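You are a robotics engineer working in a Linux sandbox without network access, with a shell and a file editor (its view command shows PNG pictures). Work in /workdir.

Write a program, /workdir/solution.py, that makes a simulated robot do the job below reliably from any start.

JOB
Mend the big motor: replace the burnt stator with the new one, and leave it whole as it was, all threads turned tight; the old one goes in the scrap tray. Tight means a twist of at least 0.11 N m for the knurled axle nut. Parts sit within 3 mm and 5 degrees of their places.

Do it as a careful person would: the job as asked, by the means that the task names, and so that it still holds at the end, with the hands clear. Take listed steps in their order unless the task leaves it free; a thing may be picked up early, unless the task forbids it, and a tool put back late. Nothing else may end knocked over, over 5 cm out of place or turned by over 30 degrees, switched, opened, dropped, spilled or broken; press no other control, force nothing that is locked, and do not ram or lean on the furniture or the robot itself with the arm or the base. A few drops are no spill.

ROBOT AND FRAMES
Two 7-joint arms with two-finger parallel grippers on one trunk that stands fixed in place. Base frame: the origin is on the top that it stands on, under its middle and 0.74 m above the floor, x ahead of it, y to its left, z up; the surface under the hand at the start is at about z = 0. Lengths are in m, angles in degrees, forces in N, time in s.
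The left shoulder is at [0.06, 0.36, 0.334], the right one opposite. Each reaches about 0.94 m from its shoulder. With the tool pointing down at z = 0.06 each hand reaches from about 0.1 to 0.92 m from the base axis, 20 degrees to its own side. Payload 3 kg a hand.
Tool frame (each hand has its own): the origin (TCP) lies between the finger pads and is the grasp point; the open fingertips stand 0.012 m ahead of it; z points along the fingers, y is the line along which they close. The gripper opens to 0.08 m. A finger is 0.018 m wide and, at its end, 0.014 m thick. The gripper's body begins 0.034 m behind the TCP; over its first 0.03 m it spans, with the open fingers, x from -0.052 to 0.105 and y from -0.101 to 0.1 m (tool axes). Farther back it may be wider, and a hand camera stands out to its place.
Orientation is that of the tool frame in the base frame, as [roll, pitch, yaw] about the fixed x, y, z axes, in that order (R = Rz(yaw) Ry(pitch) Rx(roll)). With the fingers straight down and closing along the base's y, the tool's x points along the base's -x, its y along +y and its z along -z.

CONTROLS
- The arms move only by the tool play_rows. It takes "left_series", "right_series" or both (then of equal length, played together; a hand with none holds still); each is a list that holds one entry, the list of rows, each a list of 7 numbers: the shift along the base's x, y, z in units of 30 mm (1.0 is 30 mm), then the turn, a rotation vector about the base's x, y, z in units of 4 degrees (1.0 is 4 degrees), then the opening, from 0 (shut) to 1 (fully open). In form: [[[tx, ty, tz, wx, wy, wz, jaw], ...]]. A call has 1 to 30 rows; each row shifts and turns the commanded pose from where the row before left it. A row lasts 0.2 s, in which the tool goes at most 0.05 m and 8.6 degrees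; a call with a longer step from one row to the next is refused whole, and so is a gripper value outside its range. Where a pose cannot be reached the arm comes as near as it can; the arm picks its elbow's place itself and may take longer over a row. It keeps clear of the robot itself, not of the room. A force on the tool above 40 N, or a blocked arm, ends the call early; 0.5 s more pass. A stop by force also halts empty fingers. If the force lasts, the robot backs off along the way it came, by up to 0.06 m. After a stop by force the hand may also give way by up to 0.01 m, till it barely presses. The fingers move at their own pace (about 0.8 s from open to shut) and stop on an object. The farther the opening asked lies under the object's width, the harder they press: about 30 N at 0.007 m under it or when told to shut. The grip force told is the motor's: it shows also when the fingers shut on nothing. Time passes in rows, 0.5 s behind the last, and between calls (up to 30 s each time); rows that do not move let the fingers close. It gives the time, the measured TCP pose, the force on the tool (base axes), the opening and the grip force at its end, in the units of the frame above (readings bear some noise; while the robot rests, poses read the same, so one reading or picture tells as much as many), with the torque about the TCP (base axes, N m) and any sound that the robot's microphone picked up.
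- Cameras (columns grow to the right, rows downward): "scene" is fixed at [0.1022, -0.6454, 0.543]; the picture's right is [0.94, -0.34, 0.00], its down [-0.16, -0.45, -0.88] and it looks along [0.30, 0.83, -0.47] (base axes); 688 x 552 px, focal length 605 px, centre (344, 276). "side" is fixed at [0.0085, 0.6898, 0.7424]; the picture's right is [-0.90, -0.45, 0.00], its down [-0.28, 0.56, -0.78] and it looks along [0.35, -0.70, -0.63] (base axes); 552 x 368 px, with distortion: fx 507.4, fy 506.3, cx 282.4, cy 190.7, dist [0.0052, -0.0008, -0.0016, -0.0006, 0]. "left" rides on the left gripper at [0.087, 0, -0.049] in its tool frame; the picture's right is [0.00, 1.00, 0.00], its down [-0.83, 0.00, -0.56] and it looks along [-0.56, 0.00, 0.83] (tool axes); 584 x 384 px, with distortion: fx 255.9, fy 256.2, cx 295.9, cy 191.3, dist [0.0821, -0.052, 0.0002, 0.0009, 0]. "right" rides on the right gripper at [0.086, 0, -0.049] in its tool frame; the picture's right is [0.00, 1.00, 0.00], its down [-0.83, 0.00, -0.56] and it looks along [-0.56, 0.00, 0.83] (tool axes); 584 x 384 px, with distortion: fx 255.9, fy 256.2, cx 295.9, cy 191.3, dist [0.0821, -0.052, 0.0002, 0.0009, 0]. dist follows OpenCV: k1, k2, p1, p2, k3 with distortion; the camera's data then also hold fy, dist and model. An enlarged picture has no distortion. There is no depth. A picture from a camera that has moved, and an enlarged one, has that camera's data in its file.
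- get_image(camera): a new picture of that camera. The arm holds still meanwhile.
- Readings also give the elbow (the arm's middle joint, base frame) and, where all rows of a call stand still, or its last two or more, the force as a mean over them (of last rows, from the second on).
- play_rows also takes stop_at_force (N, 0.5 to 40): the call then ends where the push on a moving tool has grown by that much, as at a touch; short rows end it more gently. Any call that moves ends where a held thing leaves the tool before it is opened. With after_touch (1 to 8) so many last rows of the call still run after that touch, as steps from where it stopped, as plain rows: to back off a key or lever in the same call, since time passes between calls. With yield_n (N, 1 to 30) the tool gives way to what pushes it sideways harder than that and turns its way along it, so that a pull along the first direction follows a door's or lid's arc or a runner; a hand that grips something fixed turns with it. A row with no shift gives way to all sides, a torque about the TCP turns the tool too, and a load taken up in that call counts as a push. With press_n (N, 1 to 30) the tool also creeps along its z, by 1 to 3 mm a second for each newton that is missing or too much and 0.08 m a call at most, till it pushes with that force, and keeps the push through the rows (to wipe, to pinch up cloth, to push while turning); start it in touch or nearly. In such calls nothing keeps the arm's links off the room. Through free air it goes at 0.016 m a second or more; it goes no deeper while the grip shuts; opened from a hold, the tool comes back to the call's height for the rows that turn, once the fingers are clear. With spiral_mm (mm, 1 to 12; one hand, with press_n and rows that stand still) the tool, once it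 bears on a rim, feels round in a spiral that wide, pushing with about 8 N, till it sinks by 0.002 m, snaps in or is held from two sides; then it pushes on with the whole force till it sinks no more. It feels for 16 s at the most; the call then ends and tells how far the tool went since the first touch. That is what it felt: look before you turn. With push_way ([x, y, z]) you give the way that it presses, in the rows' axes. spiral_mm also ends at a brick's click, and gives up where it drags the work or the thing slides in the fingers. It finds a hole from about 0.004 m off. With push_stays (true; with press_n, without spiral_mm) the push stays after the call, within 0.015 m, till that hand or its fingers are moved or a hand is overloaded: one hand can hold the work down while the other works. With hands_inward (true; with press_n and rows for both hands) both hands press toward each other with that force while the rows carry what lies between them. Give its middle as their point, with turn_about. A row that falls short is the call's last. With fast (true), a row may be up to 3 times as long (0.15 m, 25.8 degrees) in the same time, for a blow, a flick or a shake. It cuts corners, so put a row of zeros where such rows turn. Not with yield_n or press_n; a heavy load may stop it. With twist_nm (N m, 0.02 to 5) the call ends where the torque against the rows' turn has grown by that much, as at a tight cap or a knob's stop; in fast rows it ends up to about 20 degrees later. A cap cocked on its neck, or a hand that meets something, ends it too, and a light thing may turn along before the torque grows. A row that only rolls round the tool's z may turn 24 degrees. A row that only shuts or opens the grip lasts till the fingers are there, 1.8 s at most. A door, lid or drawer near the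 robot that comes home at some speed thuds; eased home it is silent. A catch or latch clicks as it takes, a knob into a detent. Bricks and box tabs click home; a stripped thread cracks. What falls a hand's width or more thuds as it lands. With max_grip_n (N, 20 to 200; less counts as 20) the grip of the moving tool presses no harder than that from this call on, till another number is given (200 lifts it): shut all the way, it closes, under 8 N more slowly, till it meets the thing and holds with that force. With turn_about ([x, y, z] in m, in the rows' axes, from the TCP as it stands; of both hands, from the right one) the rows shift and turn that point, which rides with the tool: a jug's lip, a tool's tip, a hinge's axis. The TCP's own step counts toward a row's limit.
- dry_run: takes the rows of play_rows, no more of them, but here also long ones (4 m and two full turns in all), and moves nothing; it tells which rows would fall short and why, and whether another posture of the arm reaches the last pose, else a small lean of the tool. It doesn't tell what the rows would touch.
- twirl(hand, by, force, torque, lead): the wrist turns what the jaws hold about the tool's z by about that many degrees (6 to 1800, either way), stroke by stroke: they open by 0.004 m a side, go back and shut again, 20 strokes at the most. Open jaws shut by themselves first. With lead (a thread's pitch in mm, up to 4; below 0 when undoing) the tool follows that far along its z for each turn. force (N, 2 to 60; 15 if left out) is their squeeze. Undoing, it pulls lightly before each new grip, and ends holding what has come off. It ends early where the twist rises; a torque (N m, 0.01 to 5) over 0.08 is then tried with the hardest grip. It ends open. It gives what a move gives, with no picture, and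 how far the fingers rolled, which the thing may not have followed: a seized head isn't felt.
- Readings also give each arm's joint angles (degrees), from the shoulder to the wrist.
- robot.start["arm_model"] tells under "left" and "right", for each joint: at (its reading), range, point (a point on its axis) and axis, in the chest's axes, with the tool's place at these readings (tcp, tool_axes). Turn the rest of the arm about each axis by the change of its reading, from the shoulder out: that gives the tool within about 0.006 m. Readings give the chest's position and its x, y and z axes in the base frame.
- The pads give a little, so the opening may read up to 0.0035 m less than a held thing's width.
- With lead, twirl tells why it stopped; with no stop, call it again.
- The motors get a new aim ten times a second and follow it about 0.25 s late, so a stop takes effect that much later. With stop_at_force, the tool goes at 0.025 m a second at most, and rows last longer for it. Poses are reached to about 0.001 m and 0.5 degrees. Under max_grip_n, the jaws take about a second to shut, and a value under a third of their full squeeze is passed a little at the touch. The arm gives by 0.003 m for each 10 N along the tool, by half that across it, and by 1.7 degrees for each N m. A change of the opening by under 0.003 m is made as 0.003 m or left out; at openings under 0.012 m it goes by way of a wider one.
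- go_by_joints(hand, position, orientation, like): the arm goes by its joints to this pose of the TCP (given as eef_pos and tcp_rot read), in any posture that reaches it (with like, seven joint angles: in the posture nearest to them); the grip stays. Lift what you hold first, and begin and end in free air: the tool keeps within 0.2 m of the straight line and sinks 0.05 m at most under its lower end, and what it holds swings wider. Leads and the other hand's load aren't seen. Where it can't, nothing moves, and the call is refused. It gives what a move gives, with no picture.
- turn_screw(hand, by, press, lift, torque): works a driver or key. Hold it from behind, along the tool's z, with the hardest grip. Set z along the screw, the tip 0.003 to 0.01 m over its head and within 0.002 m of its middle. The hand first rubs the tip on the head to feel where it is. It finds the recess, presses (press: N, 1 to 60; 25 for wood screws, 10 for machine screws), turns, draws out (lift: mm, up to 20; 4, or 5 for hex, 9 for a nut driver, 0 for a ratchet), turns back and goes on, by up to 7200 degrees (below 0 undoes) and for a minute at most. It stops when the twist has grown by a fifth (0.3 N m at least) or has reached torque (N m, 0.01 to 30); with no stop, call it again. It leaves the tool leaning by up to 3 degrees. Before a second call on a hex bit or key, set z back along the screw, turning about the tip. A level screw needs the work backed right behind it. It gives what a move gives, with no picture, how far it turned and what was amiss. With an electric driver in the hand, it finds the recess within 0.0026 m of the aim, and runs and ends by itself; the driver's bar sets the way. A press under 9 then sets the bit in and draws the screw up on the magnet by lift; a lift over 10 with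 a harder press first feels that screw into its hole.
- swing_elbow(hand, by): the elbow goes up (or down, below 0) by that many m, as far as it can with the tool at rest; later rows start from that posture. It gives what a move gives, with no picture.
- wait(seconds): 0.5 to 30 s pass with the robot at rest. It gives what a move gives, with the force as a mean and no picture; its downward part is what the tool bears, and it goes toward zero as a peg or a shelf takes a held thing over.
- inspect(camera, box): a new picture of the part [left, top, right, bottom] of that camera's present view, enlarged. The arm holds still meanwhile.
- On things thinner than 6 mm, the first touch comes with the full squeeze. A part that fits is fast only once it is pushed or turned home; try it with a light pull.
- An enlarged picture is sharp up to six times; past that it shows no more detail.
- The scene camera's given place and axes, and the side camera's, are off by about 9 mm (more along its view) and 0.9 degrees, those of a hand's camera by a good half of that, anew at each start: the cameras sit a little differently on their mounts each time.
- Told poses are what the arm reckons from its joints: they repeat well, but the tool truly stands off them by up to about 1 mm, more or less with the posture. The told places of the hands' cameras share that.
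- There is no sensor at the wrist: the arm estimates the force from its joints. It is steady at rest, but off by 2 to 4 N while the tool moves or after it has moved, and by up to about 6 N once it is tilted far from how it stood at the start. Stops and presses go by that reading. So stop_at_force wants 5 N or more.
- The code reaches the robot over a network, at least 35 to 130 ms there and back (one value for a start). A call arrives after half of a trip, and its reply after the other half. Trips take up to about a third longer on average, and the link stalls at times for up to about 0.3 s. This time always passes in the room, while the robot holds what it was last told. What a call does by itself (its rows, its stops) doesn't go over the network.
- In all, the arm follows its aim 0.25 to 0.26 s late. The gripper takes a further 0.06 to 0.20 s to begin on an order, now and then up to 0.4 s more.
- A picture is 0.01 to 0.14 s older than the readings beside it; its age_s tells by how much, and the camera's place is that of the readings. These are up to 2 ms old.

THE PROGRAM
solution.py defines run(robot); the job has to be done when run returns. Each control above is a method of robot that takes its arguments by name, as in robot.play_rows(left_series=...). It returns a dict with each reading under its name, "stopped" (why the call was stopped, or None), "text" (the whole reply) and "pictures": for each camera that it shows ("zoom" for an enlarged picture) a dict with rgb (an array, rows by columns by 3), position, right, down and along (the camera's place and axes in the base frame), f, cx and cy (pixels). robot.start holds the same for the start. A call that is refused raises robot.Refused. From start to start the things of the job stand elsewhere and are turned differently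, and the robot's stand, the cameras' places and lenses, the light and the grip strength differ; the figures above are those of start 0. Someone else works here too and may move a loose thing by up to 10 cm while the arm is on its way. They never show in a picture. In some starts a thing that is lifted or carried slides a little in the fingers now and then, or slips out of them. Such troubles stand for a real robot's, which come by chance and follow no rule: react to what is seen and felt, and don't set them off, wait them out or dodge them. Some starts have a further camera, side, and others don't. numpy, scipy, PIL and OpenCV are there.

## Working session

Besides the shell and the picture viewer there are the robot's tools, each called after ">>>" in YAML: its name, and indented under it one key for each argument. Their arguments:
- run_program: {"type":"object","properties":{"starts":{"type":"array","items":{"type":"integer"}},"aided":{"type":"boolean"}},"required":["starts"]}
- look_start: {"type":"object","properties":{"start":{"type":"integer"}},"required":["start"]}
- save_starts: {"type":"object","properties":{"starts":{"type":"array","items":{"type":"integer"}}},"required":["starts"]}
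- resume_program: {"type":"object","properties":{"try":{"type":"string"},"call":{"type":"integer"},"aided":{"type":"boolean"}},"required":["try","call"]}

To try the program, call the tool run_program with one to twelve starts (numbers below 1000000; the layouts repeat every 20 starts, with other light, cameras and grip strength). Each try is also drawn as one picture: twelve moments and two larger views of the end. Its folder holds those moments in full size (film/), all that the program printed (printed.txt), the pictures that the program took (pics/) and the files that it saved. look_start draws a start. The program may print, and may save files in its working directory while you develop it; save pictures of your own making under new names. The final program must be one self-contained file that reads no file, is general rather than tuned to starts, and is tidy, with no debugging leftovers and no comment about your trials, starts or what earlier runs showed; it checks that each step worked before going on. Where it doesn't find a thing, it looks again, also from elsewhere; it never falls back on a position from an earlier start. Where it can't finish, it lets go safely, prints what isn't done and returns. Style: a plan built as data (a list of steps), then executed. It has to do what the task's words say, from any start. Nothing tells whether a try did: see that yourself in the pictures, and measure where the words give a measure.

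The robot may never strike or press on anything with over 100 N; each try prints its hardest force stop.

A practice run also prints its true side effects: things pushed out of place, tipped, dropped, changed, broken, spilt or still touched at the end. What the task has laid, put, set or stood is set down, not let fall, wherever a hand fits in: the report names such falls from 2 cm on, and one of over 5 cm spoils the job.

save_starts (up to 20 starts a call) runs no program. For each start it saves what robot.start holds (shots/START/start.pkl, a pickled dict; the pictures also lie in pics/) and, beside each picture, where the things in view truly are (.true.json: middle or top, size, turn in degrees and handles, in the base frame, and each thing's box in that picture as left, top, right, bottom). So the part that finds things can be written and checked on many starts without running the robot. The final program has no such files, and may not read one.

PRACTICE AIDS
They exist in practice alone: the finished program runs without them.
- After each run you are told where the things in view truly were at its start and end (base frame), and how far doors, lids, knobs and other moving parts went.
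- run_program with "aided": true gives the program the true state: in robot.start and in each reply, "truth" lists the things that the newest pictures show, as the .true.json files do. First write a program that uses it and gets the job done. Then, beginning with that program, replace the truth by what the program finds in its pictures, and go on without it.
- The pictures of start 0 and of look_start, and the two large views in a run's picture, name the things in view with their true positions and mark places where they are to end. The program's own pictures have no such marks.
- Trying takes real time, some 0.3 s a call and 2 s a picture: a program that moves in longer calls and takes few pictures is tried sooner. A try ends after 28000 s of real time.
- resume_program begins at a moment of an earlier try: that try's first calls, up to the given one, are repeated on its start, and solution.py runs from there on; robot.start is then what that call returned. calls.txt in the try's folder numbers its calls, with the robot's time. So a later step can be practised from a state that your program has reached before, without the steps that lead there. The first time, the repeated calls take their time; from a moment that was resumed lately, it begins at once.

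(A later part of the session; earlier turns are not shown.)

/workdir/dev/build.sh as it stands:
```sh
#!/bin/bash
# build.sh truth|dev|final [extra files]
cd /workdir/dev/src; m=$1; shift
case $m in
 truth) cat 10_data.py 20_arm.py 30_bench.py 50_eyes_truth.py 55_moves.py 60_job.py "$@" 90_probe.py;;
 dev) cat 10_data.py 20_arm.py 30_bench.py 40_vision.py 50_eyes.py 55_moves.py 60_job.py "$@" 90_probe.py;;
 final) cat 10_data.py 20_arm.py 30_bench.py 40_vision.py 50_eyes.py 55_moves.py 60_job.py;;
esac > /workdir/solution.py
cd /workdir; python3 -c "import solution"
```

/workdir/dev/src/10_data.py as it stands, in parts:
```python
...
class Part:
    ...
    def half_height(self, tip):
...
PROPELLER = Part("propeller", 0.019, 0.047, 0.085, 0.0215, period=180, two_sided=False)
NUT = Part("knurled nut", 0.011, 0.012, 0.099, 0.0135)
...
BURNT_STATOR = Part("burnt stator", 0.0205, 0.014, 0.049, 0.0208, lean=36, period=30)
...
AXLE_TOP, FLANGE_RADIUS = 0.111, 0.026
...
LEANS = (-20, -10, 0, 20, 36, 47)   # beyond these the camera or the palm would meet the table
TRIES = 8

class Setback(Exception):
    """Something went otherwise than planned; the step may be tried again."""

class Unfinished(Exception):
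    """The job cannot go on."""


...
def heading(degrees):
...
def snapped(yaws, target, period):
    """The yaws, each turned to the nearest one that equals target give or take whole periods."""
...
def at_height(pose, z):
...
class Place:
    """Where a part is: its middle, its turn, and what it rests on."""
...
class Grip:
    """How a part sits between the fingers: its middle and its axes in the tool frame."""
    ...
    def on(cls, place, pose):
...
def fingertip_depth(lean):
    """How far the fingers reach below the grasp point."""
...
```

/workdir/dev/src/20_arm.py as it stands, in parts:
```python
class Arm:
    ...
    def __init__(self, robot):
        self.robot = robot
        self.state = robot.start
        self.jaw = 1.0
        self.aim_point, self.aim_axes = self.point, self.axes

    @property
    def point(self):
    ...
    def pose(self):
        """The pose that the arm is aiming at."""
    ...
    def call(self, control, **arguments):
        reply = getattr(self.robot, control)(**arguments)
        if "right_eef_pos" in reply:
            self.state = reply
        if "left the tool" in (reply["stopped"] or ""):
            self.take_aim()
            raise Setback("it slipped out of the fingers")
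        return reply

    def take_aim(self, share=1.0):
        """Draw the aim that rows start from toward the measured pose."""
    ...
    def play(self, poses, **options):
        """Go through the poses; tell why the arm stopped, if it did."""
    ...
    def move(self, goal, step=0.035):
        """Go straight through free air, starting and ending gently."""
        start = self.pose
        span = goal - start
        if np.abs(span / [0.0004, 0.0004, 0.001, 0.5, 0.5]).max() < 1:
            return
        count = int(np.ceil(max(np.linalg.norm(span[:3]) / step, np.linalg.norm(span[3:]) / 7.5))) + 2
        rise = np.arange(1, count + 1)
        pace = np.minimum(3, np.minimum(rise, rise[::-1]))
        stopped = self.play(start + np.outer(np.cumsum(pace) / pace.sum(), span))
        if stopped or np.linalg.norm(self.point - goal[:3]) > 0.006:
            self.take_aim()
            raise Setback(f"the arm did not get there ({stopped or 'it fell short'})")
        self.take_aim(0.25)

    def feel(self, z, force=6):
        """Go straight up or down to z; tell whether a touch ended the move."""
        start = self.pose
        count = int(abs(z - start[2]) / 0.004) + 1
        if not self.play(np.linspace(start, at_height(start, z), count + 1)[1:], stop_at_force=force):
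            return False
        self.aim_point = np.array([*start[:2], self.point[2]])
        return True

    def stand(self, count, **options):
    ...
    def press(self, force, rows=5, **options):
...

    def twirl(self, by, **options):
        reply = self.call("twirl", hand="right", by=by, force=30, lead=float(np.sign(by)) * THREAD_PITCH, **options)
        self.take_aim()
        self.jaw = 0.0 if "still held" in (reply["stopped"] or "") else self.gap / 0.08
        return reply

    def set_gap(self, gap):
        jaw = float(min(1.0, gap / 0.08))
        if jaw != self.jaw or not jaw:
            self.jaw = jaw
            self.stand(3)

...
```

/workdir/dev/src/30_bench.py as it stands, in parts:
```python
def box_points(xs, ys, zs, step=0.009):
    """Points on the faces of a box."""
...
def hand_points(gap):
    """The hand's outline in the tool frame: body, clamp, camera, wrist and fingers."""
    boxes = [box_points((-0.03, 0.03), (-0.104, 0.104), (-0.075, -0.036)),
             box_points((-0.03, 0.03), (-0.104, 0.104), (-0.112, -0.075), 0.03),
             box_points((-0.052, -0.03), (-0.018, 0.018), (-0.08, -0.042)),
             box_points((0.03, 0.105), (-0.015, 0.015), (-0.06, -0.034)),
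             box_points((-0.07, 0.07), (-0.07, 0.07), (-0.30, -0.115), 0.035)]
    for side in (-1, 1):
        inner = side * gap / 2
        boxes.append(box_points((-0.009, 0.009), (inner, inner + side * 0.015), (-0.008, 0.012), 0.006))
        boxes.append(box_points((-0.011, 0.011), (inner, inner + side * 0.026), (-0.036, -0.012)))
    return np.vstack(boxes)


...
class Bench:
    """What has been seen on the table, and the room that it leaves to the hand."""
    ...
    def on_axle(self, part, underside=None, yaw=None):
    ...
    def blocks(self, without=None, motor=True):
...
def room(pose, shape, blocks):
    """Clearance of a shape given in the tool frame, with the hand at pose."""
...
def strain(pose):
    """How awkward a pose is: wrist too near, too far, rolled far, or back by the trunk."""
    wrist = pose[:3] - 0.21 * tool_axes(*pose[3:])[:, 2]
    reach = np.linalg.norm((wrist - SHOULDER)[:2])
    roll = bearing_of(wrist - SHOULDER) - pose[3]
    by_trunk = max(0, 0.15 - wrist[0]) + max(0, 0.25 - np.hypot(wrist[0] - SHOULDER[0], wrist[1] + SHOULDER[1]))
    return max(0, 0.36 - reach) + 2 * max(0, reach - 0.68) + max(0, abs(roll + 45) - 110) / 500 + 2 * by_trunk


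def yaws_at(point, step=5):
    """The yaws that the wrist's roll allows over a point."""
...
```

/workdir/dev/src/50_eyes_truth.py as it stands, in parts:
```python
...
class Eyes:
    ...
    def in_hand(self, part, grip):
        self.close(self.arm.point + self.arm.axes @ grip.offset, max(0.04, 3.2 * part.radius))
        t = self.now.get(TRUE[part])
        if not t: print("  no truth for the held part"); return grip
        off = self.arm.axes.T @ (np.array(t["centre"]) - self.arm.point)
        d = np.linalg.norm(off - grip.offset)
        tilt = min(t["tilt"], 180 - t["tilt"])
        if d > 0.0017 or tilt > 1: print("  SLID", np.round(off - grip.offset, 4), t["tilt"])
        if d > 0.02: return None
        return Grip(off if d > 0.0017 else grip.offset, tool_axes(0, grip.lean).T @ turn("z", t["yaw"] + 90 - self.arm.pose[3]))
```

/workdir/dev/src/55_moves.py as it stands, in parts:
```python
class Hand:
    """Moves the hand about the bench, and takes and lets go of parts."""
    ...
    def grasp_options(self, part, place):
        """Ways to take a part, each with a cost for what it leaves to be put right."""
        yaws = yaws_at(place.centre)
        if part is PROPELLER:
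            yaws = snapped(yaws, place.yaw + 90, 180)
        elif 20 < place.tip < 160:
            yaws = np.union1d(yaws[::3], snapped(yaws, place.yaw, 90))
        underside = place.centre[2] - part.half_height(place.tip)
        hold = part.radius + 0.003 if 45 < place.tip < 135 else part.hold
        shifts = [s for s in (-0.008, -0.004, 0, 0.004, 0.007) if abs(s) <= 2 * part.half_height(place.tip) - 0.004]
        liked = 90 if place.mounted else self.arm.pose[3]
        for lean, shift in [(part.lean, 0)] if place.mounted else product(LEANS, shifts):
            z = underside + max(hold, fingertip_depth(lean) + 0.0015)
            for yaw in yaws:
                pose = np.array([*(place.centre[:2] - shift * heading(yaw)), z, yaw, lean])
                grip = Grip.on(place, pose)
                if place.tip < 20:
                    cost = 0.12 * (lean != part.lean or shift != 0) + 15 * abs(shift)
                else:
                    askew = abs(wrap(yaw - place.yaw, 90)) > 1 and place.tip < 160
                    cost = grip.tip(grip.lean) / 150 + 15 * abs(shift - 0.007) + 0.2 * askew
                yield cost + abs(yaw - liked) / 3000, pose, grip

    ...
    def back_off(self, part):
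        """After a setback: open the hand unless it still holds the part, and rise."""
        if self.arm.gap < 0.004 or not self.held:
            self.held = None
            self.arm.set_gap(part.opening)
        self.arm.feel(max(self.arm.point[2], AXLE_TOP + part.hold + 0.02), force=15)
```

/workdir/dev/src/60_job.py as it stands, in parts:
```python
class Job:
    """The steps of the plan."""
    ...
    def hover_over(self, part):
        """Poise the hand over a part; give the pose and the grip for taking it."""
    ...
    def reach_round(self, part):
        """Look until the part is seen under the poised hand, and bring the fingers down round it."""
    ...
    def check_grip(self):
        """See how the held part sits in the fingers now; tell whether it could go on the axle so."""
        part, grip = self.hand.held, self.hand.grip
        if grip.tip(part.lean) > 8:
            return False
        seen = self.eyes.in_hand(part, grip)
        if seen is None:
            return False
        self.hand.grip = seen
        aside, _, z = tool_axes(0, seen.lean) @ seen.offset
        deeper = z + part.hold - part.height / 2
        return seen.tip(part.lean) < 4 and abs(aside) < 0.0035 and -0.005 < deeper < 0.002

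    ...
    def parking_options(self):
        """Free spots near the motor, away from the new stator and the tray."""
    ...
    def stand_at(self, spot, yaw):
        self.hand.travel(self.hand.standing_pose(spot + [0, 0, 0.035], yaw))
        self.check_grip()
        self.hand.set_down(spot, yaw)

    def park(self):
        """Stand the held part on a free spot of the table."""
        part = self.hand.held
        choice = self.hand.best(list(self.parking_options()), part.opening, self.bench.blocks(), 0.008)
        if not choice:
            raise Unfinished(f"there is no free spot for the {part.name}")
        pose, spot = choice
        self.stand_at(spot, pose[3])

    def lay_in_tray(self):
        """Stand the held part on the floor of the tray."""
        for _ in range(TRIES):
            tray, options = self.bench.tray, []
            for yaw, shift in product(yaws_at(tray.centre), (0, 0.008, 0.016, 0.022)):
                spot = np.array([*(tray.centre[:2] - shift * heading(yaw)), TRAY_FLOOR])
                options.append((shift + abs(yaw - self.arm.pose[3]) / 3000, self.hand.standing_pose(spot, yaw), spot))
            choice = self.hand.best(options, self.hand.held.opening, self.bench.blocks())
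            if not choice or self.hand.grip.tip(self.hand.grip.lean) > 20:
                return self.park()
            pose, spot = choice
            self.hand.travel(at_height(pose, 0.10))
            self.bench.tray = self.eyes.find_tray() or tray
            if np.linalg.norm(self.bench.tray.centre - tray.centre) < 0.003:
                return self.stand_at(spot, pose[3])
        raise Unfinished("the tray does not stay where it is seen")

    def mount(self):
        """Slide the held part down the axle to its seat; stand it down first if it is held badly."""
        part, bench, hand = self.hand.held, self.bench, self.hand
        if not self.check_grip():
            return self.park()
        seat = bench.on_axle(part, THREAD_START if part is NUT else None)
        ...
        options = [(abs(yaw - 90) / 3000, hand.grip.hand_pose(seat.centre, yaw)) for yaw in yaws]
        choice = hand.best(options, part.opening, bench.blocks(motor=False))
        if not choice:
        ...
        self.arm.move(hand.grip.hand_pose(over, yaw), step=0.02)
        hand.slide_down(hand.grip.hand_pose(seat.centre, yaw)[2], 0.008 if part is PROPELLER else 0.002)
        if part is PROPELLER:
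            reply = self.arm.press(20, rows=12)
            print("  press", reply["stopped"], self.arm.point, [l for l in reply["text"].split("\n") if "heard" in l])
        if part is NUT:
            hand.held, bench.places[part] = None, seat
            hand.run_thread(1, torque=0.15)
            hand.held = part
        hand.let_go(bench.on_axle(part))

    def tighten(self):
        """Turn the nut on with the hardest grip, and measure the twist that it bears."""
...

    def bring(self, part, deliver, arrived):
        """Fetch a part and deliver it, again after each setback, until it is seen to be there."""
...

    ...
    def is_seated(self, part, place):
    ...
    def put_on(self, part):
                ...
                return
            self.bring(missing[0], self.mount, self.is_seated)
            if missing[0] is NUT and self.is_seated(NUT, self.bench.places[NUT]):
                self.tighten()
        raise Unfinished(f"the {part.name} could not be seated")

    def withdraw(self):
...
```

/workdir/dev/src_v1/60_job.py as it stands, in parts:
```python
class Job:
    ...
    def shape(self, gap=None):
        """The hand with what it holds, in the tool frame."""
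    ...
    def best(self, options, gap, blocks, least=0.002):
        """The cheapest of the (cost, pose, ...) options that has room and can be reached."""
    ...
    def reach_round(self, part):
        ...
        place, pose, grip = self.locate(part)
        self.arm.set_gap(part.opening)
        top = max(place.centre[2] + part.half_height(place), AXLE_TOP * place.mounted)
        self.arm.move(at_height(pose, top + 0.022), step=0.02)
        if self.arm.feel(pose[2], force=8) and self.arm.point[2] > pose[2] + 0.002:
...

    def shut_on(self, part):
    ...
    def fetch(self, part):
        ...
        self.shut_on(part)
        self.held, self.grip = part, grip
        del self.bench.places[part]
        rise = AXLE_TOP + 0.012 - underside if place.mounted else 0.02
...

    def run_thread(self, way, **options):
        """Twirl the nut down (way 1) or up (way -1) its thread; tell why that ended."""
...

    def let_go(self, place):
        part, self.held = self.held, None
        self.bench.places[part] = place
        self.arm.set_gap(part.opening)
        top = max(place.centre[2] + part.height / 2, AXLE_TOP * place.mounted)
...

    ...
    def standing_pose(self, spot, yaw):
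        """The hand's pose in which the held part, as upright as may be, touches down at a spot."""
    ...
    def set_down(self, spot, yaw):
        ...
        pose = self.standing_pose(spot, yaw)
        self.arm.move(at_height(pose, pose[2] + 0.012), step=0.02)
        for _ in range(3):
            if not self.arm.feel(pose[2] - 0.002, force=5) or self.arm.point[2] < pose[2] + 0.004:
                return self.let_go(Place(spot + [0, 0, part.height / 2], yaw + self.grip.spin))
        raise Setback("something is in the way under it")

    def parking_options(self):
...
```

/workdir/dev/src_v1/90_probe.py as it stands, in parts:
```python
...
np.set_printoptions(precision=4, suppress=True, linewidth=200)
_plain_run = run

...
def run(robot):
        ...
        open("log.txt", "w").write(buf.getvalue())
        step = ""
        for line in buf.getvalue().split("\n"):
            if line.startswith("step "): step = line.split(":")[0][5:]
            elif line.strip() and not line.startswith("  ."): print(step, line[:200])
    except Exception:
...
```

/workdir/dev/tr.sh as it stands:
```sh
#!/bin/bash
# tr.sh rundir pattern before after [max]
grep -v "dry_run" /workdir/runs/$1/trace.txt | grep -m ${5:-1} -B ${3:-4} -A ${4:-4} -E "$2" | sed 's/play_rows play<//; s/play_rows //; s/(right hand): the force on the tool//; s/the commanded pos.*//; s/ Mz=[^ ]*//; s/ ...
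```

```bash
cd /workdir && python3 - <<'E'
def sub(p,*pairs):
    p='/workdir/dev/src/'+p; s=open(p).read()
    for a,b in pairs:
        assert a in s,(p,a); s=s.replace(a,b)
    open(p,'w').write(s)
sub('10_data.py',('class Unfinished(Exception):','''class Slip(Setback):
    """The held part has left the fingers."""


class Unfinished(Exception):'''),("TRIES = 8","RELEASE = 0.009           # the fingers open by this much to let go\nTRIES = 8"))
sub('20_arm.py',('''        if "left the tool" in (reply["stopped"] or ""):
            self.take_aim()
            raise Setback("it slipped out of the fingers")
''','''        if self.held_gap and ("left the tool" in (reply["stopped"] or "") or self.gap < 0.6 * self.held_gap):
            self.held_gap = None
            self.take_aim()
            raise Slip("it slipped out of the fingers")
'''),("        self.jaw = 1.0\n","        self.jaw = 1.0\n        self.held_gap = None    # the opening while a part is carried\n"),
('''        count = int(abs(z - start[2]) / 0.004) + 1
        if not self.play(np.linspace(start, at_height(start, z), count + 1)[1:], stop_at_force=force):
''','''        gently = z + np.clip(start[2] - z, 0, 0.006)
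        heights = [*np.linspace(start[2], gently, int(abs(gently - start[2]) / 0.004) + 2)[1:],
                   *np.linspace(gently, z, int((gently - z) / 0.0015) + 1)[1:]]
        if not self.play([at_height(start, height) for height in heights], stop_at_force=force):
'''),
('''    def set_gap(self, gap):
''','''    def set_gap(self, gap):
        self.held_gap = None
'''),
('''    def twirl(self, by, **options):
''','''    def twirl(self, by, **options):
        self.held_gap = None
'''))
sub('30_bench.py',('''        boxes.append(box_points((-0.009, 0.009), (inner, inner + side * 0.015), (-0.008, 0.012), 0.006))
        boxes.append(box_points((-0.011, 0.011), (inner, inner + side * 0.026), (-0.036, -0.012)))
''','''        for thickness, zs in ((0.015, (-0.006, 0.012)), (0.020, (-0.014, -0.010)), (0.026, (-0.036, -0.020))):
            boxes.append(box_points((-0.009, 0.009), (inner, inner + side * thickness), zs, 0.007))
'''),("return max(0, 0.36 - reach) + 2","return max(0, 0.46 - reach) * 0.7 + 2"))
sub('55_moves.py',('''        self.held, self.grip = part, grip
''','''        self.held, self.grip, self.arm.held_gap = part, grip, self.arm.gap
'''),('''        self.arm.move(at_height(pose, pose[2] + 0.012), step=0.02)
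        for _ in range(3):
            if not self.arm.feel(pose[2] - 0.002, force=5) or self.arm.point[2] < pose[2] + 0.004:
                return self.let_go(Place(spot + [0, 0, self.held.half_height(tip)], yaw + self.grip.spin, tip))
        raise Setback("something is in the way under it")
''','''        self.arm.move(at_height(pose, self.arm.pose[2]), step=0.02)
        last_touch = np.inf
        while self.arm.feel(pose[2] - 0.001, force=5) and pose[2] + 0.003 < self.arm.point[2] < last_touch - 0.002:
            last_touch = self.arm.point[2]
        self.let_go(Place(spot + [0, 0, self.held.half_height(tip)], yaw + self.grip.spin, tip))
'''),('''        self.arm.set_gap(part.opening)
        top = max(place.centre[2] + part.half_height(place.tip), AXLE_TOP * place.mounted)
        self.arm.move(at_height(self.arm.pose, max''','''        self.arm.set_gap(self.arm.gap + RELEASE)
        top = max(place.centre[2] + part.half_height(place.tip), AXLE_TOP * place.mounted)
        self.arm.move(at_height(self.arm.pose, max'''),
('''        if self.arm.gap < 0.004 or not self.held:
''','''        if not self.arm.held_gap:
'''))
sub('60_job.py',("list(self.parking_options()), part.opening,","list(self.parking_options()), self.arm.gap + RELEASE,"),
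("self.hand.best(options, self.hand.held.opening,","self.hand.best(options, self.arm.gap + RELEASE,"),
("hand.best(options, part.opening, bench.blocks(motor=False))","hand.best(options, self.arm.gap + RELEASE, bench.blocks(motor=False))"),
('''        if seen is None:
            return False
''','''        if seen is None:
            self.arm.stand(3)
            return False
'''),("spot + [0, 0, 0.035], yaw","spot + [0, 0, 0.03], yaw"))
sub('50_eyes_truth.py',("if d > 0.02: return None","if d > 0.028: return None"),("if d > 0.0017 or tilt > 1:","if d > 0.003 or tilt > 2:"))
sub('90_probe.py',('''            elif line.strip() and not line.startswith("  ."): print(step, line[:200])''','''            elif line.strip() and not line.startswith(("  .", "not done", "  looking")) and line[:60] not in said and len(said) < 9:
                said.add(line[:60]); print(step, line.strip()[:110])
        if "Traceback" in buf.getvalue(): print(buf.getvalue()[-500:])'''),('        step = ""\n','        step = ""; said = set()\n'))
E
dev/build.sh truth; python3 - <<'E'
import sys; sys.path.insert(0,'/workdir')
from solution import *
b=Bench(); b.tray=Place(np.array([.3,0,0]),0)
h=Hand(None,b); h.held=BURNT_STATOR; h.grip=Grip.on(Place(np.array([0,0,.007])),np.array([0,0,.0208,0,36]))
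sh=h.shape(.049)
for shift in (-.008,0,.008,.016,.022):
    print(shift,[round(1000*room(h.standing_pose(np.array([*(b.tray.centre[:2]-shift*heading(y)),.004]),y),sh,b.blocks())) for y in range(0,91,10)])
E
```

```text
-0.008 [1, 0, 0, 0, 0, 0, 1, 1, 3, 6]
0 [1, 0, 0, 0, 0, 0, 0, 3, 3, 6]
0.008 [1, 0, 0, 0, 0, 0, 0, 0, 4, 5]
0.016 [0, 0, -2, -3, -2, -2, -1, 0, 0, 0]
0.022 [1, 0, -3, -3, -3, -2, -3, -3, 0, 0]
```

```bash
cd /workdir && cat > dev/sub.py <<'E'
def sub(p,*pairs):
    p='/workdir/dev/src/'+p; s=open(p).read()
    for a,b in pairs:
        assert a in s,(p,a); s=s.replace(a,b)
    open(p,'w').write(s)
E
cd dev; python3 - <<'E'
from sub import sub
sub('60_job.py',("product(yaws_at(tray.centre), (0, 0.008, 0.016, 0.022))","product(snapped(yaws_at(tray.centre), tray.yaw, 10), (0, 0.008))"),
("self.hand.best(options, self.arm.gap + RELEASE, self.bench.blocks())","self.hand.best(options, self.arm.gap + RELEASE, self.bench.blocks(), -0.001)"))
E
./build.sh truth
```

```text
(no output)
```

>>> run_program:
  starts: [0,3,5,6,14,17]
  aided: true

```text
start 0: the program ran to its end; ended at 779 s after 366 calls; force stops 0; side effects: none; picture: runs/025_start0/film.png
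truly, at the start (base frame, m): new stator middle [0.271, 0.042, 0.007], turned 165.0 degrees; motor bell middle [0.291, 0.178, 0.07], turned -90.0 degrees; large black propeller middle [0.291, 0.178, 0.108], turned -90.0 degrees; lift scrap top [0.259, -0.157, 0.004], turned -65.0 degrees; motor leaflet middle [0.582, 0.191, 0.133], turned -82.0 degrees
truly, at the end (base frame, m): new stator middle [0.291, 0.178, 0.056], turned -180.0 degrees; motor bell middle [0.291, 0.178, 0.07], turned -90.0 degrees; large black propeller middle [0.291, 0.179, 0.109], turned -90.0 degrees; burnt stator middle [0.259, -0.157, 0.011], turned -85.0 degrees; lift scrap top [0.259, -0.157, 0.004], turned -65.0 degrees; motor leaflet middle [0.582, 0.191, 0.133], turned -82.0 degrees
5 knurled nut: it slipped out of the fingers
16 twist on the nut: 0.15 N m
17 press None [0.2912 0.179  0.1064] []
17 propeller: the arm did not get there (it fell short)
19 done: the motor is whole again with the new stator, and the burnt one is in the tray
calls 366, pictures 61, real 286 s, cpu 11 s

start 3: the program ran to its end; ended at 772 s after 354 calls; force stops 0; side effects: none; picture: runs/025_start3/film.png
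truly, at the start (base frame, m): new stator middle [0.183, -0.047, 0.007], turned -156.0 degrees; motor bell middle [0.241, 0.128, 0.07], turned -90.0 degrees; large black propeller middle [0.241, 0.127, 0.108], turned -90.0 degrees; lift scrap top [0.17, -0.157, 0.004], turned -78.0 degrees; motor leaflet middle [0.539, 0.212, 0.133], turned -96.0 degrees
truly, at the end (base frame, m): new stator middle [0.241, 0.127, 0.056], turned -150.0 degrees; motor bell middle [0.241, 0.128, 0.07], turned -90.0 degrees; large black propeller middle [0.242, 0.128, 0.109], turned -90.0 degrees; burnt stator middle [0.17, -0.157, 0.011], turned -148.0 degrees; lift scrap top [0.17, -0.157, 0.004], turned -78.0 degrees; motor leaflet middle [0.539, 0.212, 0.133], turned -96.0 degrees; scrap tray middle [0.17, -0.157, 0.014], turned -78.0 degrees
14 spiral stopped in row 5 (right hand): it sank and bears again, or is held from two sides; the commanded pose i
16 twist on the nut: 0.17 N m
17 press None [0.2411 0.1282 0.106 ] []
17 propeller: the arm did not get there (it fell short)
19 done: the motor is whole again with the new stator, and the burnt one is in the tray
calls 354, pictures 58, real 295 s, cpu 10 s

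start 5: the program ran to its end; ended at 811 s after 381 calls; force stops 0; side effects: none; picture: runs/025_start5/film.png
truly, at the start (base frame, m): new stator middle [0.27, 0.046, 0.007], turned -171.0 degrees; motor bell middle [0.291, 0.178, 0.07], turned -90.0 degrees; large black propeller middle [0.291, 0.177, 0.108], turned -90.0 degrees; lift scrap top [0.254, -0.089, 0.004], turned -124.0 degrees; motor leaflet middle [0.494, 0.169, 0.133], turned -95.0 degrees
truly, at the end (base frame, m): new stator middle [0.291, 0.177, 0.056], turned -179.0 degrees; motor bell middle [0.291, 0.178, 0.07], turned -60.0 degrees; large black propeller middle [0.291, 0.178, 0.109], turned -90.0 degrees; burnt stator middle [0.254, -0.089, 0.011], turned -59.0 degrees; lift scrap top [0.254, -0.089, 0.004], turned -124.0 degrees; motor leaflet middle [0.494, 0.169, 0.133], turned -95.0 degrees; scrap tray middle [0.254, -0.089, 0.014], turned -124.0 degrees
12 spiral stopped in row 5 (right hand): it sank and bears again, or is held from two sides; the commanded pose i
12 brass collar: it does not go down the axle
16 twist on the nut: 0.19 N m
17 press None [0.2917 0.1789 0.1062] []
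17 propeller: the arm did not get there (it fell short)
19 done: the motor is whole again with the new stator, and the burnt one is in the tray
calls 381, pictures 62, real 304 s, cpu 10 s

start 6: the program ran to its end; ended at 786 s after 352 calls; force stops 0; side effects: none; picture: runs/025_start6/film.png
truly, at the start (base frame, m): new stator middle [0.098, -0.04, 0.007], turned -47.0 degrees; motor bell middle [0.191, 0.178, 0.07], turned -90.0 degrees; large black propeller middle [0.191, 0.178, 0.108], turned -90.0 degrees; lift scrap top [0.225, -0.014, 0.004], turned -84.0 degrees; motor leaflet middle [0.432, 0.133, 0.133], turned -81.0 degrees
truly, at the end (base frame, m): new stator middle [0.191, 0.178, 0.056], turned -30.0 degrees; motor bell middle [0.191, 0.178, 0.07], turned -120.0 degrees; large black propeller middle [0.191, 0.178, 0.109], turned -90.0 degrees; burnt stator middle [0.225, -0.013, 0.011], turned -120.0 degrees; lift scrap top [0.225, -0.014, 0.004], turned -84.0 degrees; motor leaflet middle [0.432, 0.133, 0.133], turned -81.0 degrees; scrap tray middle [0.225, -0.014, 0.014], turned -84.0 degrees
13 spiral stopped in row 5 (right hand): it sank and bears again, or is held from two sides; the commanded pose i
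16 twist on the nut: 0.16 N m
17 press None [0.1913 0.1785 0.1063] []
17 propeller: the arm did not get there (it fell short)
19 done: the motor is whole again with the new stator, and the burnt one is in the tray
calls 352, pictures 57, real 301 s, cpu 9 s

start 14: the program ran to its end; ended at 960 s after 502 calls; force stops 0; side effects: none; picture: runs/025_start14/film.png
truly, at the start (base frame, m): new stator middle [0.186, 0.064, 0.007], turned -61.0 degrees; motor bell middle [0.191, 0.228, 0.07], turned -90.0 degrees; large black propeller middle [0.191, 0.227, 0.108], turned -90.0 degrees; lift scrap top [0.237, -0.051, 0.004], turned -107.0 degrees; motor leaflet middle [0.412, 0.321, 0.133], turned -76.0 degrees
truly, at the end (base frame, m): new stator middle [0.191, 0.227, 0.056], turned -120.0 degrees; motor bell middle [0.067, 0.153, 0.02], turned -42.0 degrees; knurled axle nut middle [0.131, 0.113, 0.006], turned -72.0 degrees; large black propeller middle [0.339, 0.025, 0.024], turned -80.0 degrees; lift scrap top [0.237, -0.051, 0.004], turned -107.0 degrees; scrap tray middle [0.237, -0.051, 0.014], turned -107.0 degrees; motor leaflet middle [0.412, 0.321, 0.133], turned -76.0 degrees
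11 spiral stopped in row 5 (right hand): it sank and bears again, or is held from two sides; the commanded pose i
14 bell: it slipped out of the fingers
14 stopped: the bell could not be brought to its place
calls 502, pictures 69, real 355 s, cpu 16 s

start 17: the program ran to its end; ended at 761 s after 497 calls; force stops 0; side effects: none; picture: runs/025_start17/film.png
truly, at the start (base frame, m): new stator middle [0.124, 0.126, 0.007], turned -16.0 degrees; motor bell middle [0.291, 0.278, 0.07], turned -90.0 degrees; large black propeller middle [0.291, 0.278, 0.108], turned -90.0 degrees; lift scrap top [0.234, 0.033, 0.004], turned 158.0 degrees; motor leaflet middle [0.595, 0.194, 0.133], turned -90.0 degrees
truly, at the end (base frame, m): new stator middle [0.143, 0.136, 0.007], turned -13.0 degrees; brass collar middle [0.184, 0.204, 0.004], turned -100.0 degrees; ball bearing middle [0.208, 0.158, 0.004], turned -120.0 degrees; motor bell middle [0.352, 0.098, 0.02], turned -120.0 degrees; red spacer middle [0.329, 0.169, 0.007], turned -120.0 degrees; knurled axle nut middle [0.267, 0.164, 0.006], turned -153.0 degrees; large black propeller middle [0.406, 0.217, 0.024], turned -80.0 degrees; burnt stator middle [0.234, 0.034, 0.011], turned 68.0 degrees; lift scrap top [0.234, 0.033, 0.004], turned 158.0 degrees; scrap tray middle [0.234, 0.033, 0.014], turned 158.0 degrees; motor leaflet middle [0.595, 0.194, 0.133], turned -90.0 degrees
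5 knurled nut: it slipped out of the fingers
10 burnt stator: it slipped out of the fingers
11 stopped: the new stator could not be brought to its place
calls 497, pictures 65, real 302 s, cpu 24 s
```

```bash
cd /workdir && dev/tr.sh 025_start0 "press<mount" 4 5; grep -h heard runs/025_start0/trace.txt | cut -c1-60,200-300; echo; dev/tr.sh 025_start5 "press<slide_down" 3 9; echo; sed -n '/step 11/,$p' runs/025_start17/log.txt | head -5;  grep -v dry_run runs/025_start17/trace.txt | tail -16 | sed 's/ F=.*gap/ gap/; s/play_rows play<//' | tr -s ' '| cut -c1-170
```

```text
 357 t= 763.7 move<travel<mount p=[0.2912,0.1774,0.1464] r=[-179.8,0.1,-89.7] F=[0.3,-0.6,0.1] gap=0.0376 g=30.4 q=[50,22,16,119,-10,39,-16] 
 358 inspect 
 359 t= 765.0 move<mount<bring p=[0.291,0.1775,0.138] r=[-179.9,-0.2,-90.1] F=[0.2,-1.3,1.1] gap=0.0376 g=29.6 q=[50,23,16,119,-10,38,-16] 
 360 t= 767.9 feel<slide_down<mount p=[0.2911,0.1781,0.1068] r=[-179.9,-0.2,-90.1] F=[0.1,-1.8,1.1] gap=0.0376 g=30.0 q=[51,26,15,119,-12,35,-14] row 11 changed by as much as was asked; 
 361 t= 770.9 stand<press<mount<bring p=[0.2912,0.179,0.1064] r=[-179.9,-0.1,-90.1] F=[-2.1,-7.1,21.5] gap=0.0376 g=29.6 q=[51,26,15,119,-12,35,-14] 
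 362 t= 772.7 stand<set_gap<let_go<mount p=[0.2911,0.1789,0.1066] r=[-179.9,-0.2,-90.1] F=[0.9,0.4,0.7] gap=0.0466 g=0.1 q=[51,26,15,119,-12,35,-14] 
 363 t= 774.3 move<let_go<mount p=[0.291,0.1779,0.1539] r=[-180.0,-0.2,-90.1] F=[-1.1,-1.2,0.3] gap=0.0466 g=0.0 q=[49,21,17,119,-9,40,-16] 
 364 t= 775.9 stand<set_gap<back_off<bring p=[0.291,0.1779,0.1538] r=[-180.0,-0.2,-90.1] F=[-0.9,-1.3,0.3] gap=0.0746 g=0.1 q=[49,21,17,119,-9,40,-16] 
 365 t= 776.8 feel<back_off<bring p=[0.291,0.178,0.1538] r=[-180.0,-0.2,-90.1] F=[-0.8,-1.4,0.2] gap=0.0746 g=0.0 q=[49,21,17,119,-9,40,-16] 
 366 t= 779.0 move<withdraw<run p=[0.2907,0.1774,0.3295] r=[-180.0,-0.2,-90.1] F=[0.0,0.2,-0.3] gap=0.0746 g=0.1 q=[46,7,20,110,-2,63,-21] 
  51 t=  60.0 play_rows play<feel<lift<fetch                  ['heard: pop']

 218 inspect 
 219 t= 445.8 move<mount<bring p=[0.2904,0.1769,0.1304] r=[179.9,0.0,-90.3] F=[-0.9,0.2,-2.0] gap=0.018 g=38.1 q=[37,26,29,119,-19,39,-9] 
 220 t= 449.4 feel<slide_down<mount p=[0.2907,0.1766,0.0786] r=[180.0,-0.1,-89.9] F=[-0.2,-0.5,0.5] gap=0.018 g=37.8 q=[40,32,25,118,-24,34,-7] row 15 changed by as much as was asked; 
 221 t= 454.5 stand<press<slide_down<mount p=[0.2915,0.1758,0.0788] r=[-180.0,0.5,-89.6] F=[-0.3,-0.3,0.1] gap=0.018 g=38.6 q=[40,32,25,119,-24,33,-7] row 5 (right hand): it sank and bears again,or is held from two 
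 222 t= 455.9 feel<slide_down<mount p=[0.2917,0.176,0.0788] r=[180.0,0.5,-89.7] F=[-0.4,-0.8,0.2] gap=0.018 g=37.4 q=[40,32,25,119,-24,33,-7] row 4 changed by as much as was asked; 
 223 t= 462.2 stand<press<slide_down<mount p=[0.2915,0.1756,0.0787] r=[180.0,1.2,-89.4] F=[0.6,0.7,-0.8] gap=0.018 g=37.9 q=[39,32,25,119,-24,32,-7] row 5 (right hand): it sank and bears again,or is held from two si
 224 t= 463.6 feel<slide_down<mount p=[0.2916,0.1757,0.0787] r=[180.0,1.2,-89.4] F=[0.0,-0.4,-0.6] gap=0.018 g=38.1 q=[39,32,25,119,-24,32,-7] row 4 changed by as much as was asked; 
 225 t= 469.6 stand<press<slide_down<mount p=[0.2914,0.1755,0.0787] r=[-179.8,1.9,-89.3] F=[0.9,0.5,-0.9] gap=0.018 g=38.7 q=[39,31,25,120,-24,31,-7] row 5 (right hand): it sank and bears again,or is held from two s
 226 t= 470.9 feel<slide_down<mount p=[0.2914,0.1755,0.0787] r=[-179.8,1.9,-89.3] F=[0.8,-0.6,-0.5] gap=0.018 g=37.5 q=[39,31,25,120,-24,31,-7] row 4 changed by as much as was asked; 
 227 t= 476.9 stand<press<slide_down<mount p=[0.2914,0.1754,0.0787] r=[-179.7,2.5,-89.2] F=[1.4,0.2,0.4] gap=0.018 g=38.1 q=[39,31,25,120,-24,30,-7] row 5 (right hand): it sank and bears again,or is held from two si
 228 t= 480.9 feel<back_off<bring p=[0.2912,0.1752,0.1446] r=[-179.8,2.4,-89.2] F=[-1.4,0.4,-1.5] gap=0.018 g=38.3 q=[35,23,30,121,-18,36,-11] 
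 229 inspect 
 232 t= 482.2 move<travel<mount p=[0.2909,0.1762,0.1451] r=[-180.0,0.0,-90.2] F=[0.1,0.5,-1.2] gap=0.018 g=37.7 q=[36,24,30,119,-18,40,-10] 

step 11: fit the new stator
stopped: the new stator could not be brought to its place
not done: fit the new stator; fit the brass collar; fit the bearing; fit the bell; fit the red spacer; screw on the knurled nut and turn it tight; push on the propeller; see that the burnt stator still lies in the tray; take the hand clear
 478 t= 741.0 play_rows stand<set_gap<let_go<set_down p=[0.143, 0.1351, 0.0214] r=[180.0, -20.0, -160.0] gap=0.049 g=0.1 q=[31, 42, 41, 126, -20, 36, 66] 
 479 t= 742.6 move<let_go<set_down p=[0.143, 0.1344, 0.0663] r=[-180.0, -20.0, -159.9] gap=0.049 g=0.1 q=[27, 36, 47, 128, -16, 40, 64] 
 480 inspect 
 483 t= 744.1 move<travel<hover_over p=[0.1432, 0.1346, 0.0704] r=[-180.0, -20.0, -160.0] gap=0.049 g=0.2 q=[26, 36, 47, 128, -15, 40, 64] 
 484 inspect 
 485 t= 745.6 play_rows stand<set_gap<lower_round<reach_round p=[0.1432, 0.1346, 0.0703] r=[-180.0, -20.0, -160.0] gap=0.0571 g=0.0 q=[26, 36, 47, 128, -16, 40, 64] 
 486 t= 747.0 move<lower_round<reach_round p=[0.143, 0.1349, 0.0357] r=[-180.0, -20.1, -159.9] gap=0.0571 g=0.0 q=[30, 40, 43, 126, -18, 37, 65] 
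 487 t= 748.8 feel<lower_round<reach_round p=[0.1436, 0.1352, 0.0213] r=[-180.0, -20.0, -159.9] gap=0.0571 g=0.0 q=[31, 42, 41, 126, -19, 35, 65] 
 488 t= 750.3 play_rows stand<set_gap<shut_on<fetch p=[0.1437, 0.1352, 0.0213] r=[-180.0, -20.0, -159.9] gap=0.04 g=38.1 q=[31, 42, 41, 126, -19, 35, 65] 
 489 t= 751.7 feel<lift<fetch p=[0.1427, 0.1344, 0.0368] r=[-180.0, -20.0, -159.9] gap=0.04 g=38.3 q=[30, 39, 43, 127, -18, 37, 65] 
 492 t= 753.7 move<travel<stand_at p=[0.1432, 0.1348, 0.0513] r=[-180.0, -20.0, -159.9] gap=0.04 g=38.9 q=[29, 38, 44, 127, -17, 38, 64] 
 493 t= 754.9 move<travel<stand_at p=[0.1433, 0.1348, 0.0511] r=[-180.0, -20.0, -159.9] gap=0.04 g=38.0 q=[29, 38, 44, 127, -17, 38, 64] 
 494 t= 757.7 feel<set_down<stand_at p=[0.1433, 0.136, 0.0214] r=[-180.0, -20.0, -159.9] gap=0.04 g=38.7 q=[31, 42, 41, 125, -20, 36, 66] 
 495 t= 759.1 play_rows stand<set_gap<let_go<set_down p=[0.1435, 0.1358, 0.0195] r=[-180.0, -20.0, -159.9] gap=0.049 g=0.0 q=[31, 42, 41, 125, -20, 35, 66] 
 496 t= 760.7 move<let_go<set_down p=[0.1434, 0.1357, 0.0643] r=[-180.0, -20.0, -159.9] gap=0.049 g=0.0 q=[27, 36, 46, 127, -16, 39, 64] 
 497 inspect 
```

```bash
cd /workdir/dev; python3 - <<'E'
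from sub import sub
sub('20_arm.py',('''        start = self.pose
        span = goal - start
        if np.abs(span / [0.0004, 0.0004, 0.001, 0.5, 0.5]).max() < 1:
            return
        count = int(np.ceil(max(np.linalg.norm(span[:3]) / step, np.linalg.norm(span[3:]) / 7.5))) + 2
        rise = np.arange(1, count + 1)
        pace = np.minimum(3, np.minimum(rise, rise[::-1]))
        stopped = self.play(start + np.outer(np.cumsum(pace) / pace.sum(), span))
        if stopped or np.linalg.norm(self.point - goal[:3]) > 0.006:
            self.take_aim()
            raise Setback(f"the arm did not get there ({stopped or 'it fell short'})")
        self.take_aim(0.25)
''','''        for _ in range(2):
            span = goal - self.pose
            if np.abs(span / [0.0004, 0.0004, 0.001, 0.5, 0.5]).max() < 1:
                return
            count = int(np.ceil(max(np.linalg.norm(span[:3]) / step, np.linalg.norm(span[3:]) / 7.5))) + 2
            rise = np.arange(1, count + 1)
            pace = np.minimum(3, np.minimum(rise, rise[::-1]))
            stopped = self.play(self.pose + np.outer(np.cumsum(pace) / pace.sum(), span))
            if not stopped and np.linalg.norm(self.point - goal[:3]) < 0.003:
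                return self.take_aim(0.25)
            self.take_aim()
            if stopped:
                raise Setback(f"the arm was {stopped}")
        raise Setback("the arm fell short")
'''))
sub('55_moves.py',("cost = 0.12 * (lean","cost = 0.6 * (lean"))
sub('60_job.py',("0.008 if part is PROPELLER else 0.002","0.004"))
E
cat > src/x_prop.py <<'E'


def run(robot):
    job = Job(robot); arm = job.arm
    arm.jaw = 0.0
    def show(tag, r): print(tag, r["right_eef_pos"], r["right_ft_force"], r["right_finger_gap"], (r["stopped"] or "")[:50], [l for l in r["text"].split("\n") if "heard" in l])
    def step(dz, n=1):
        r = arm.call("play_rows", right_series=[[[0, 0, dz / 0.03 / n, 0, 0, 0, 0.0]] * n + [[0] * 7] * 3]); show(f"dz {dz}", r)
    step(0.002)
    for k in range(8): step(0.0015)
    step(-0.012, 6)
    for k in range(6): step(-0.002)
    step(0.010, 3)
    for k in range(8): step(0.0015)
E
sed -i 's/len(said) < 9/len(said) < SAID/; s/^_plain_run = run/_plain_run = run; SAID = globals().get("SAID", 9)/' src/90_probe.py; echo "SAID = 60" >> src/x_prop.py; ./build.sh truth x_prop.py; grep -n "press_n" ../runs/025_start0/calls.txt | tail -2 | cut -c1-100
```

```text
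(no output)
```

>>> resume_program:
  try: "025_start0"
  call: 361
  aided: true

```text
start 0: the program ran to its end; ended at 771 s after 0 calls; force stops 0; side effects: lift prop is still touched; picture: runs/026_start0/film.png
truly, at the start (base frame, m): new stator middle [0.271, 0.042, 0.007], turned 165.0 degrees; motor bell middle [0.291, 0.178, 0.07], turned -90.0 degrees; large black propeller middle [0.291, 0.178, 0.108], turned -90.0 degrees; lift scrap top [0.259, -0.157, 0.004], turned -65.0 degrees; motor leaflet middle [0.582, 0.191, 0.133], turned -82.0 degrees
truly, at the end (base frame, m): new stator middle [0.291, 0.178, 0.056], turned -180.0 degrees; motor bell middle [0.291, 0.178, 0.069], turned -90.0 degrees; large black propeller middle [0.291, 0.179, 0.109], turned -90.0 degrees; burnt stator middle [0.259, -0.157, 0.011], turned -85.0 degrees; lift scrap top [0.259, -0.157, 0.004], turned -65.0 degrees; motor leaflet middle [0.582, 0.191, 0.133], turned -82.0 degrees; scrap tray middle [0.259, -0.157, 0.014], turned -65.0 degrees
 Traceback (most recent call last):
 File "solution.py", line 1093, in run
 try: _plain_run(proxy)
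 ~~~~~~~~~~^^^^^^^
 File "solution.py", line 1040, in run
 job = Job(robot); arm = job.arm
 File "solution.py", line 764, in __init__
 self.eyes = Eyes(self.arm, self.bench)
 ~~~~^^^^^^^^^^^^^^^^^^^^^^
 File "solution.py", line 479, in __init__
 start = arm.state["pictures"]["right"]
 ~~~~~~~~~~~~~~~~~~~~~^^^^^^^^^
 KeyError: 'right'
Traceback (most recent call last):
  File "solution.py", line 1093, in run
    try: _plain_run(proxy)
         ~~~~~~~~~~^^^^^^^
  File "solution.py", line 1040, in run
    job = Job(robot); arm = job.arm
  File "solution.py", line 764, in __init__
    self.eyes = Eyes(self.arm, self.bench)
                ~~~~^^^^^^^^^^^^^^^^^^^^^^
  File "solution.py", line 479, in __init__
    start = arm.state["pictures"]["right"]
            ~~~~~~~~~~~~~~~~~~~~~^^^^^^^^^
KeyError: 'right'


calls 0, pictures 0, real 0 s, cpu 0 s
```

```bash
cd /workdir/dev; sed -i 's/job = Job(robot); arm = job.arm/arm = Arm(robot)/' src/x_prop.py; ./build.sh truth x_prop.py
```

```text
(no output)
```

>>> resume_program:
  try: "025_start0"
  call: 361
  aided: true

```text
start 0: the program ran to its end; ended at 808 s after 25 calls; force stops 0; side effects: lift prop is still touched; picture: runs/027_start0/film.png
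truly, at the start (base frame, m): new stator middle [0.271, 0.042, 0.007], turned 165.0 degrees; motor bell middle [0.291, 0.178, 0.07], turned -90.0 degrees; large black propeller middle [0.291, 0.178, 0.108], turned -90.0 degrees; lift scrap top [0.259, -0.157, 0.004], turned -65.0 degrees; motor leaflet middle [0.582, 0.191, 0.133], turned -82.0 degrees
truly, at the end (base frame, m): motor bell middle [0.291, 0.177, 0.07], turned -91.0 degrees; large black propeller middle [0.291, 0.177, 0.109], turned -91.0 degrees; burnt stator middle [0.259, -0.157, 0.011], turned -85.0 degrees; lift scrap top [0.259, -0.157, 0.004], turned -65.0 degrees; motor leaflet middle [0.582, 0.191, 0.133], turned -82.0 degrees; scrap tray middle [0.259, -0.157, 0.014], turned -65.0 degrees
 dz 0.002 [0.2912, 0.1789, 0.1066] [-1.0, -3.1, 14.9] 0.0376  []
 dz 0.0015 [0.2912, 0.1789, 0.1066] [-0.9, -2.5, 12.5] 0.0376  []
 dz 0.0015 [0.2912, 0.1789, 0.1066] [-0.4, -1.7, 10.3] 0.0376  []
 dz 0.0015 [0.2911, 0.1787, 0.1067] [0.3, 0.0, 5.7] 0.0376  []
 dz 0.0015 [0.2911, 0.1784, 0.1066] [0.4, 0.7, 4.4] 0.0376  []
 dz 0.0015 [0.2905, 0.1774, 0.1076] [0.2, -0.1, -0.5] 0.0376  []
 dz 0.0015 [0.2906, 0.1773, 0.1084] [0.3, -0.8, -0.6] 0.0376  []
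 dz 0.0015 [0.2903, 0.1774, 0.1102] [0.5, -0.1, -0.4] 0.0376  []
 dz 0.0015 [0.2906, 0.1775, 0.1122] [-0.4, -0.2, 0.1] 0.0376  []
 dz -0.012 [0.2912, 0.1789, 0.1064] [-0.1, -2.1, 16.0] 0.0376  []
 dz -0.002 [0.2912, 0.1789, 0.1064] [-0.4, -3.7, 18.2] 0.0376  []
 dz -0.002 [0.2913, 0.179, 0.1063] [-1.1, -5.5, 22.7] 0.0376  []
 dz -0.002 [0.291, 0.1786, 0.1055] [-1.9, -5.2, 25.5] 0.0376  ['heard: snap']
 dz -0.002 [0.2911, 0.1789, 0.1054] [-2.9, -8.3, 30.0] 0.0376  []
 dz -0.002 [0.2909, 0.1797, 0.1039] [-3.9, -6.8, 29.1] 0.0376  []
 dz -0.002 [0.2911, 0.1803, 0.1014] [-5.0, -6.0, 29.8] 0.0376  []
 dz 0.01 [0.2912, 0.1792, 0.102] [0.3, 2.7, 8.1] 0.0376  []
 dz 0.0015 [0.2911, 0.1791, 0.102] [1.5, 2.9, 5.9] 0.0376  []
 dz 0.0015 [0.291, 0.1791, 0.102] [1.6, 3.2, 2.4] 0.0376  []
 dz 0.0015 [0.2908, 0.179, 0.102] [1.9, 4.1, 0.4] 0.0376  []
 dz 0.0015 [0.2908, 0.179, 0.1022] [1.5, 6.6, -4.2] 0.0376  []
 dz 0.0015 [0.2908, 0.1789, 0.1022] [2.2, 7.7, -6.5] 0.0376  []
 dz 0.0015 [0.2908, 0.1787, 0.1023] [2.8, 9.3, -10.7] 0.0376  []
 dz 0.0015 [0.2906, 0.1781, 0.1023] [3.3, 9.7, -12.7] 0.0376  []
 dz 0.0015 [0.2905, 0.1779, 0.1023] [5.5, 10.6, -15.3] 0.0376  []
calls 25, pictures 0, real 28 s, cpu 0 s
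```

```bash
cd /workdir/dev; python3 - <<'E'
from sub import sub
sub('60_job.py',('''        if part is PROPELLER:
            reply = self.arm.press(20, rows=12)
            print("  press", reply["stopped"], self.arm.point, [l for l in reply["text"].split("\\n") if "heard" in l])
''',''),
('''    def bring(self, part, deliver''','''    def push_home(self):
        """Press on the propeller's dome until it snaps in, and try it with a light pull."""
        for force in (30, 33, 36):
            pose, _ = self.hover_over(PROPELLER)
            dome = PROPELLER.seat + PROPELLER.height + fingertip_depth(0)
            self.arm.set_gap(0)
            self.arm.feel(dome + 0.001)
            self.arm.feel(dome - 0.022, force, pace=0.0015)
            self.arm.move(at_height(pose, dome + 0.015), step=0.01)
            self.arm.set_gap(PROPELLER.opening)
            self.hand.shut_on(PROPELLER, self.reach_round(PROPELLER)[0])
            gripped, start = self.arm.point[2], self.arm.pose
            self.arm.play(np.linspace(start, start + [0, 0, 0.004, 0, 0], 5)[1:])
            rise = self.arm.stand(2)["right_eef_pos"][2] - gripped
            print("  .pull", force, rise, self.arm.state["right_ft_force"])
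            self.arm.move(start, step=0.002)
            self.hand.let_go(PROPELLER, self.bench.on_axle(PROPELLER))
            if rise < 0.0015:
                return
        raise Unfinished("the propeller does not snap in")

    def bring(self, part, deliver'''),
('''            hand.held, bench.places[part] = None, seat
            hand.run_thread(1, torque=0.15)
            hand.held = part
        hand.let_go(bench.on_axle(part))
''','''            hand.held, bench.places[part] = None, seat
            hand.run_thread(1, torque=0.15)
        hand.let_go(part, bench.on_axle(part))
'''),
('''            self.bring(missing[0], self.mount, self.is_seated)
            if missing[0] is NUT and self.is_seated(NUT, self.bench.places[NUT]):
                self.tighten()
''','''            self.bring(missing[0], self.mount, self.is_seated)
            secure = {NUT: self.tighten, PROPELLER: self.push_home}.get(missing[0])
            if secure and self.is_seated(missing[0], self.bench.places[missing[0]]):
                secure()
'''))
sub('55_moves.py',("self.let_go(Place(spot","self.let_go(self.held, Place(spot"),
('''    def let_go(self, place):
        part, self.held = self.held, None
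        self.bench.places[part] = place
''','''    def let_go(self, part, place):
        self.held, self.bench.places[part] = None, place
'''))
sub('20_arm.py',("def feel(self, z, force=6):","def feel(self, z, force=6, pace=0.004):"),("int(abs(gently - start[2]) / 0.004)","int(abs(gently - start[2]) / pace)"))
sub('50_eyes_truth.py',("max(0.04, 3.2 * part.radius))","max(0.05, 3.6 * part.radius))"))
sub('90_probe.py',('not line.startswith(("  .", "not done", "  looking"))','not line.startswith(("  .", "not done", "  looking", "  twist", "done", "  spiral"))'))
E
./build.sh truth
```

```text
(no output)
```

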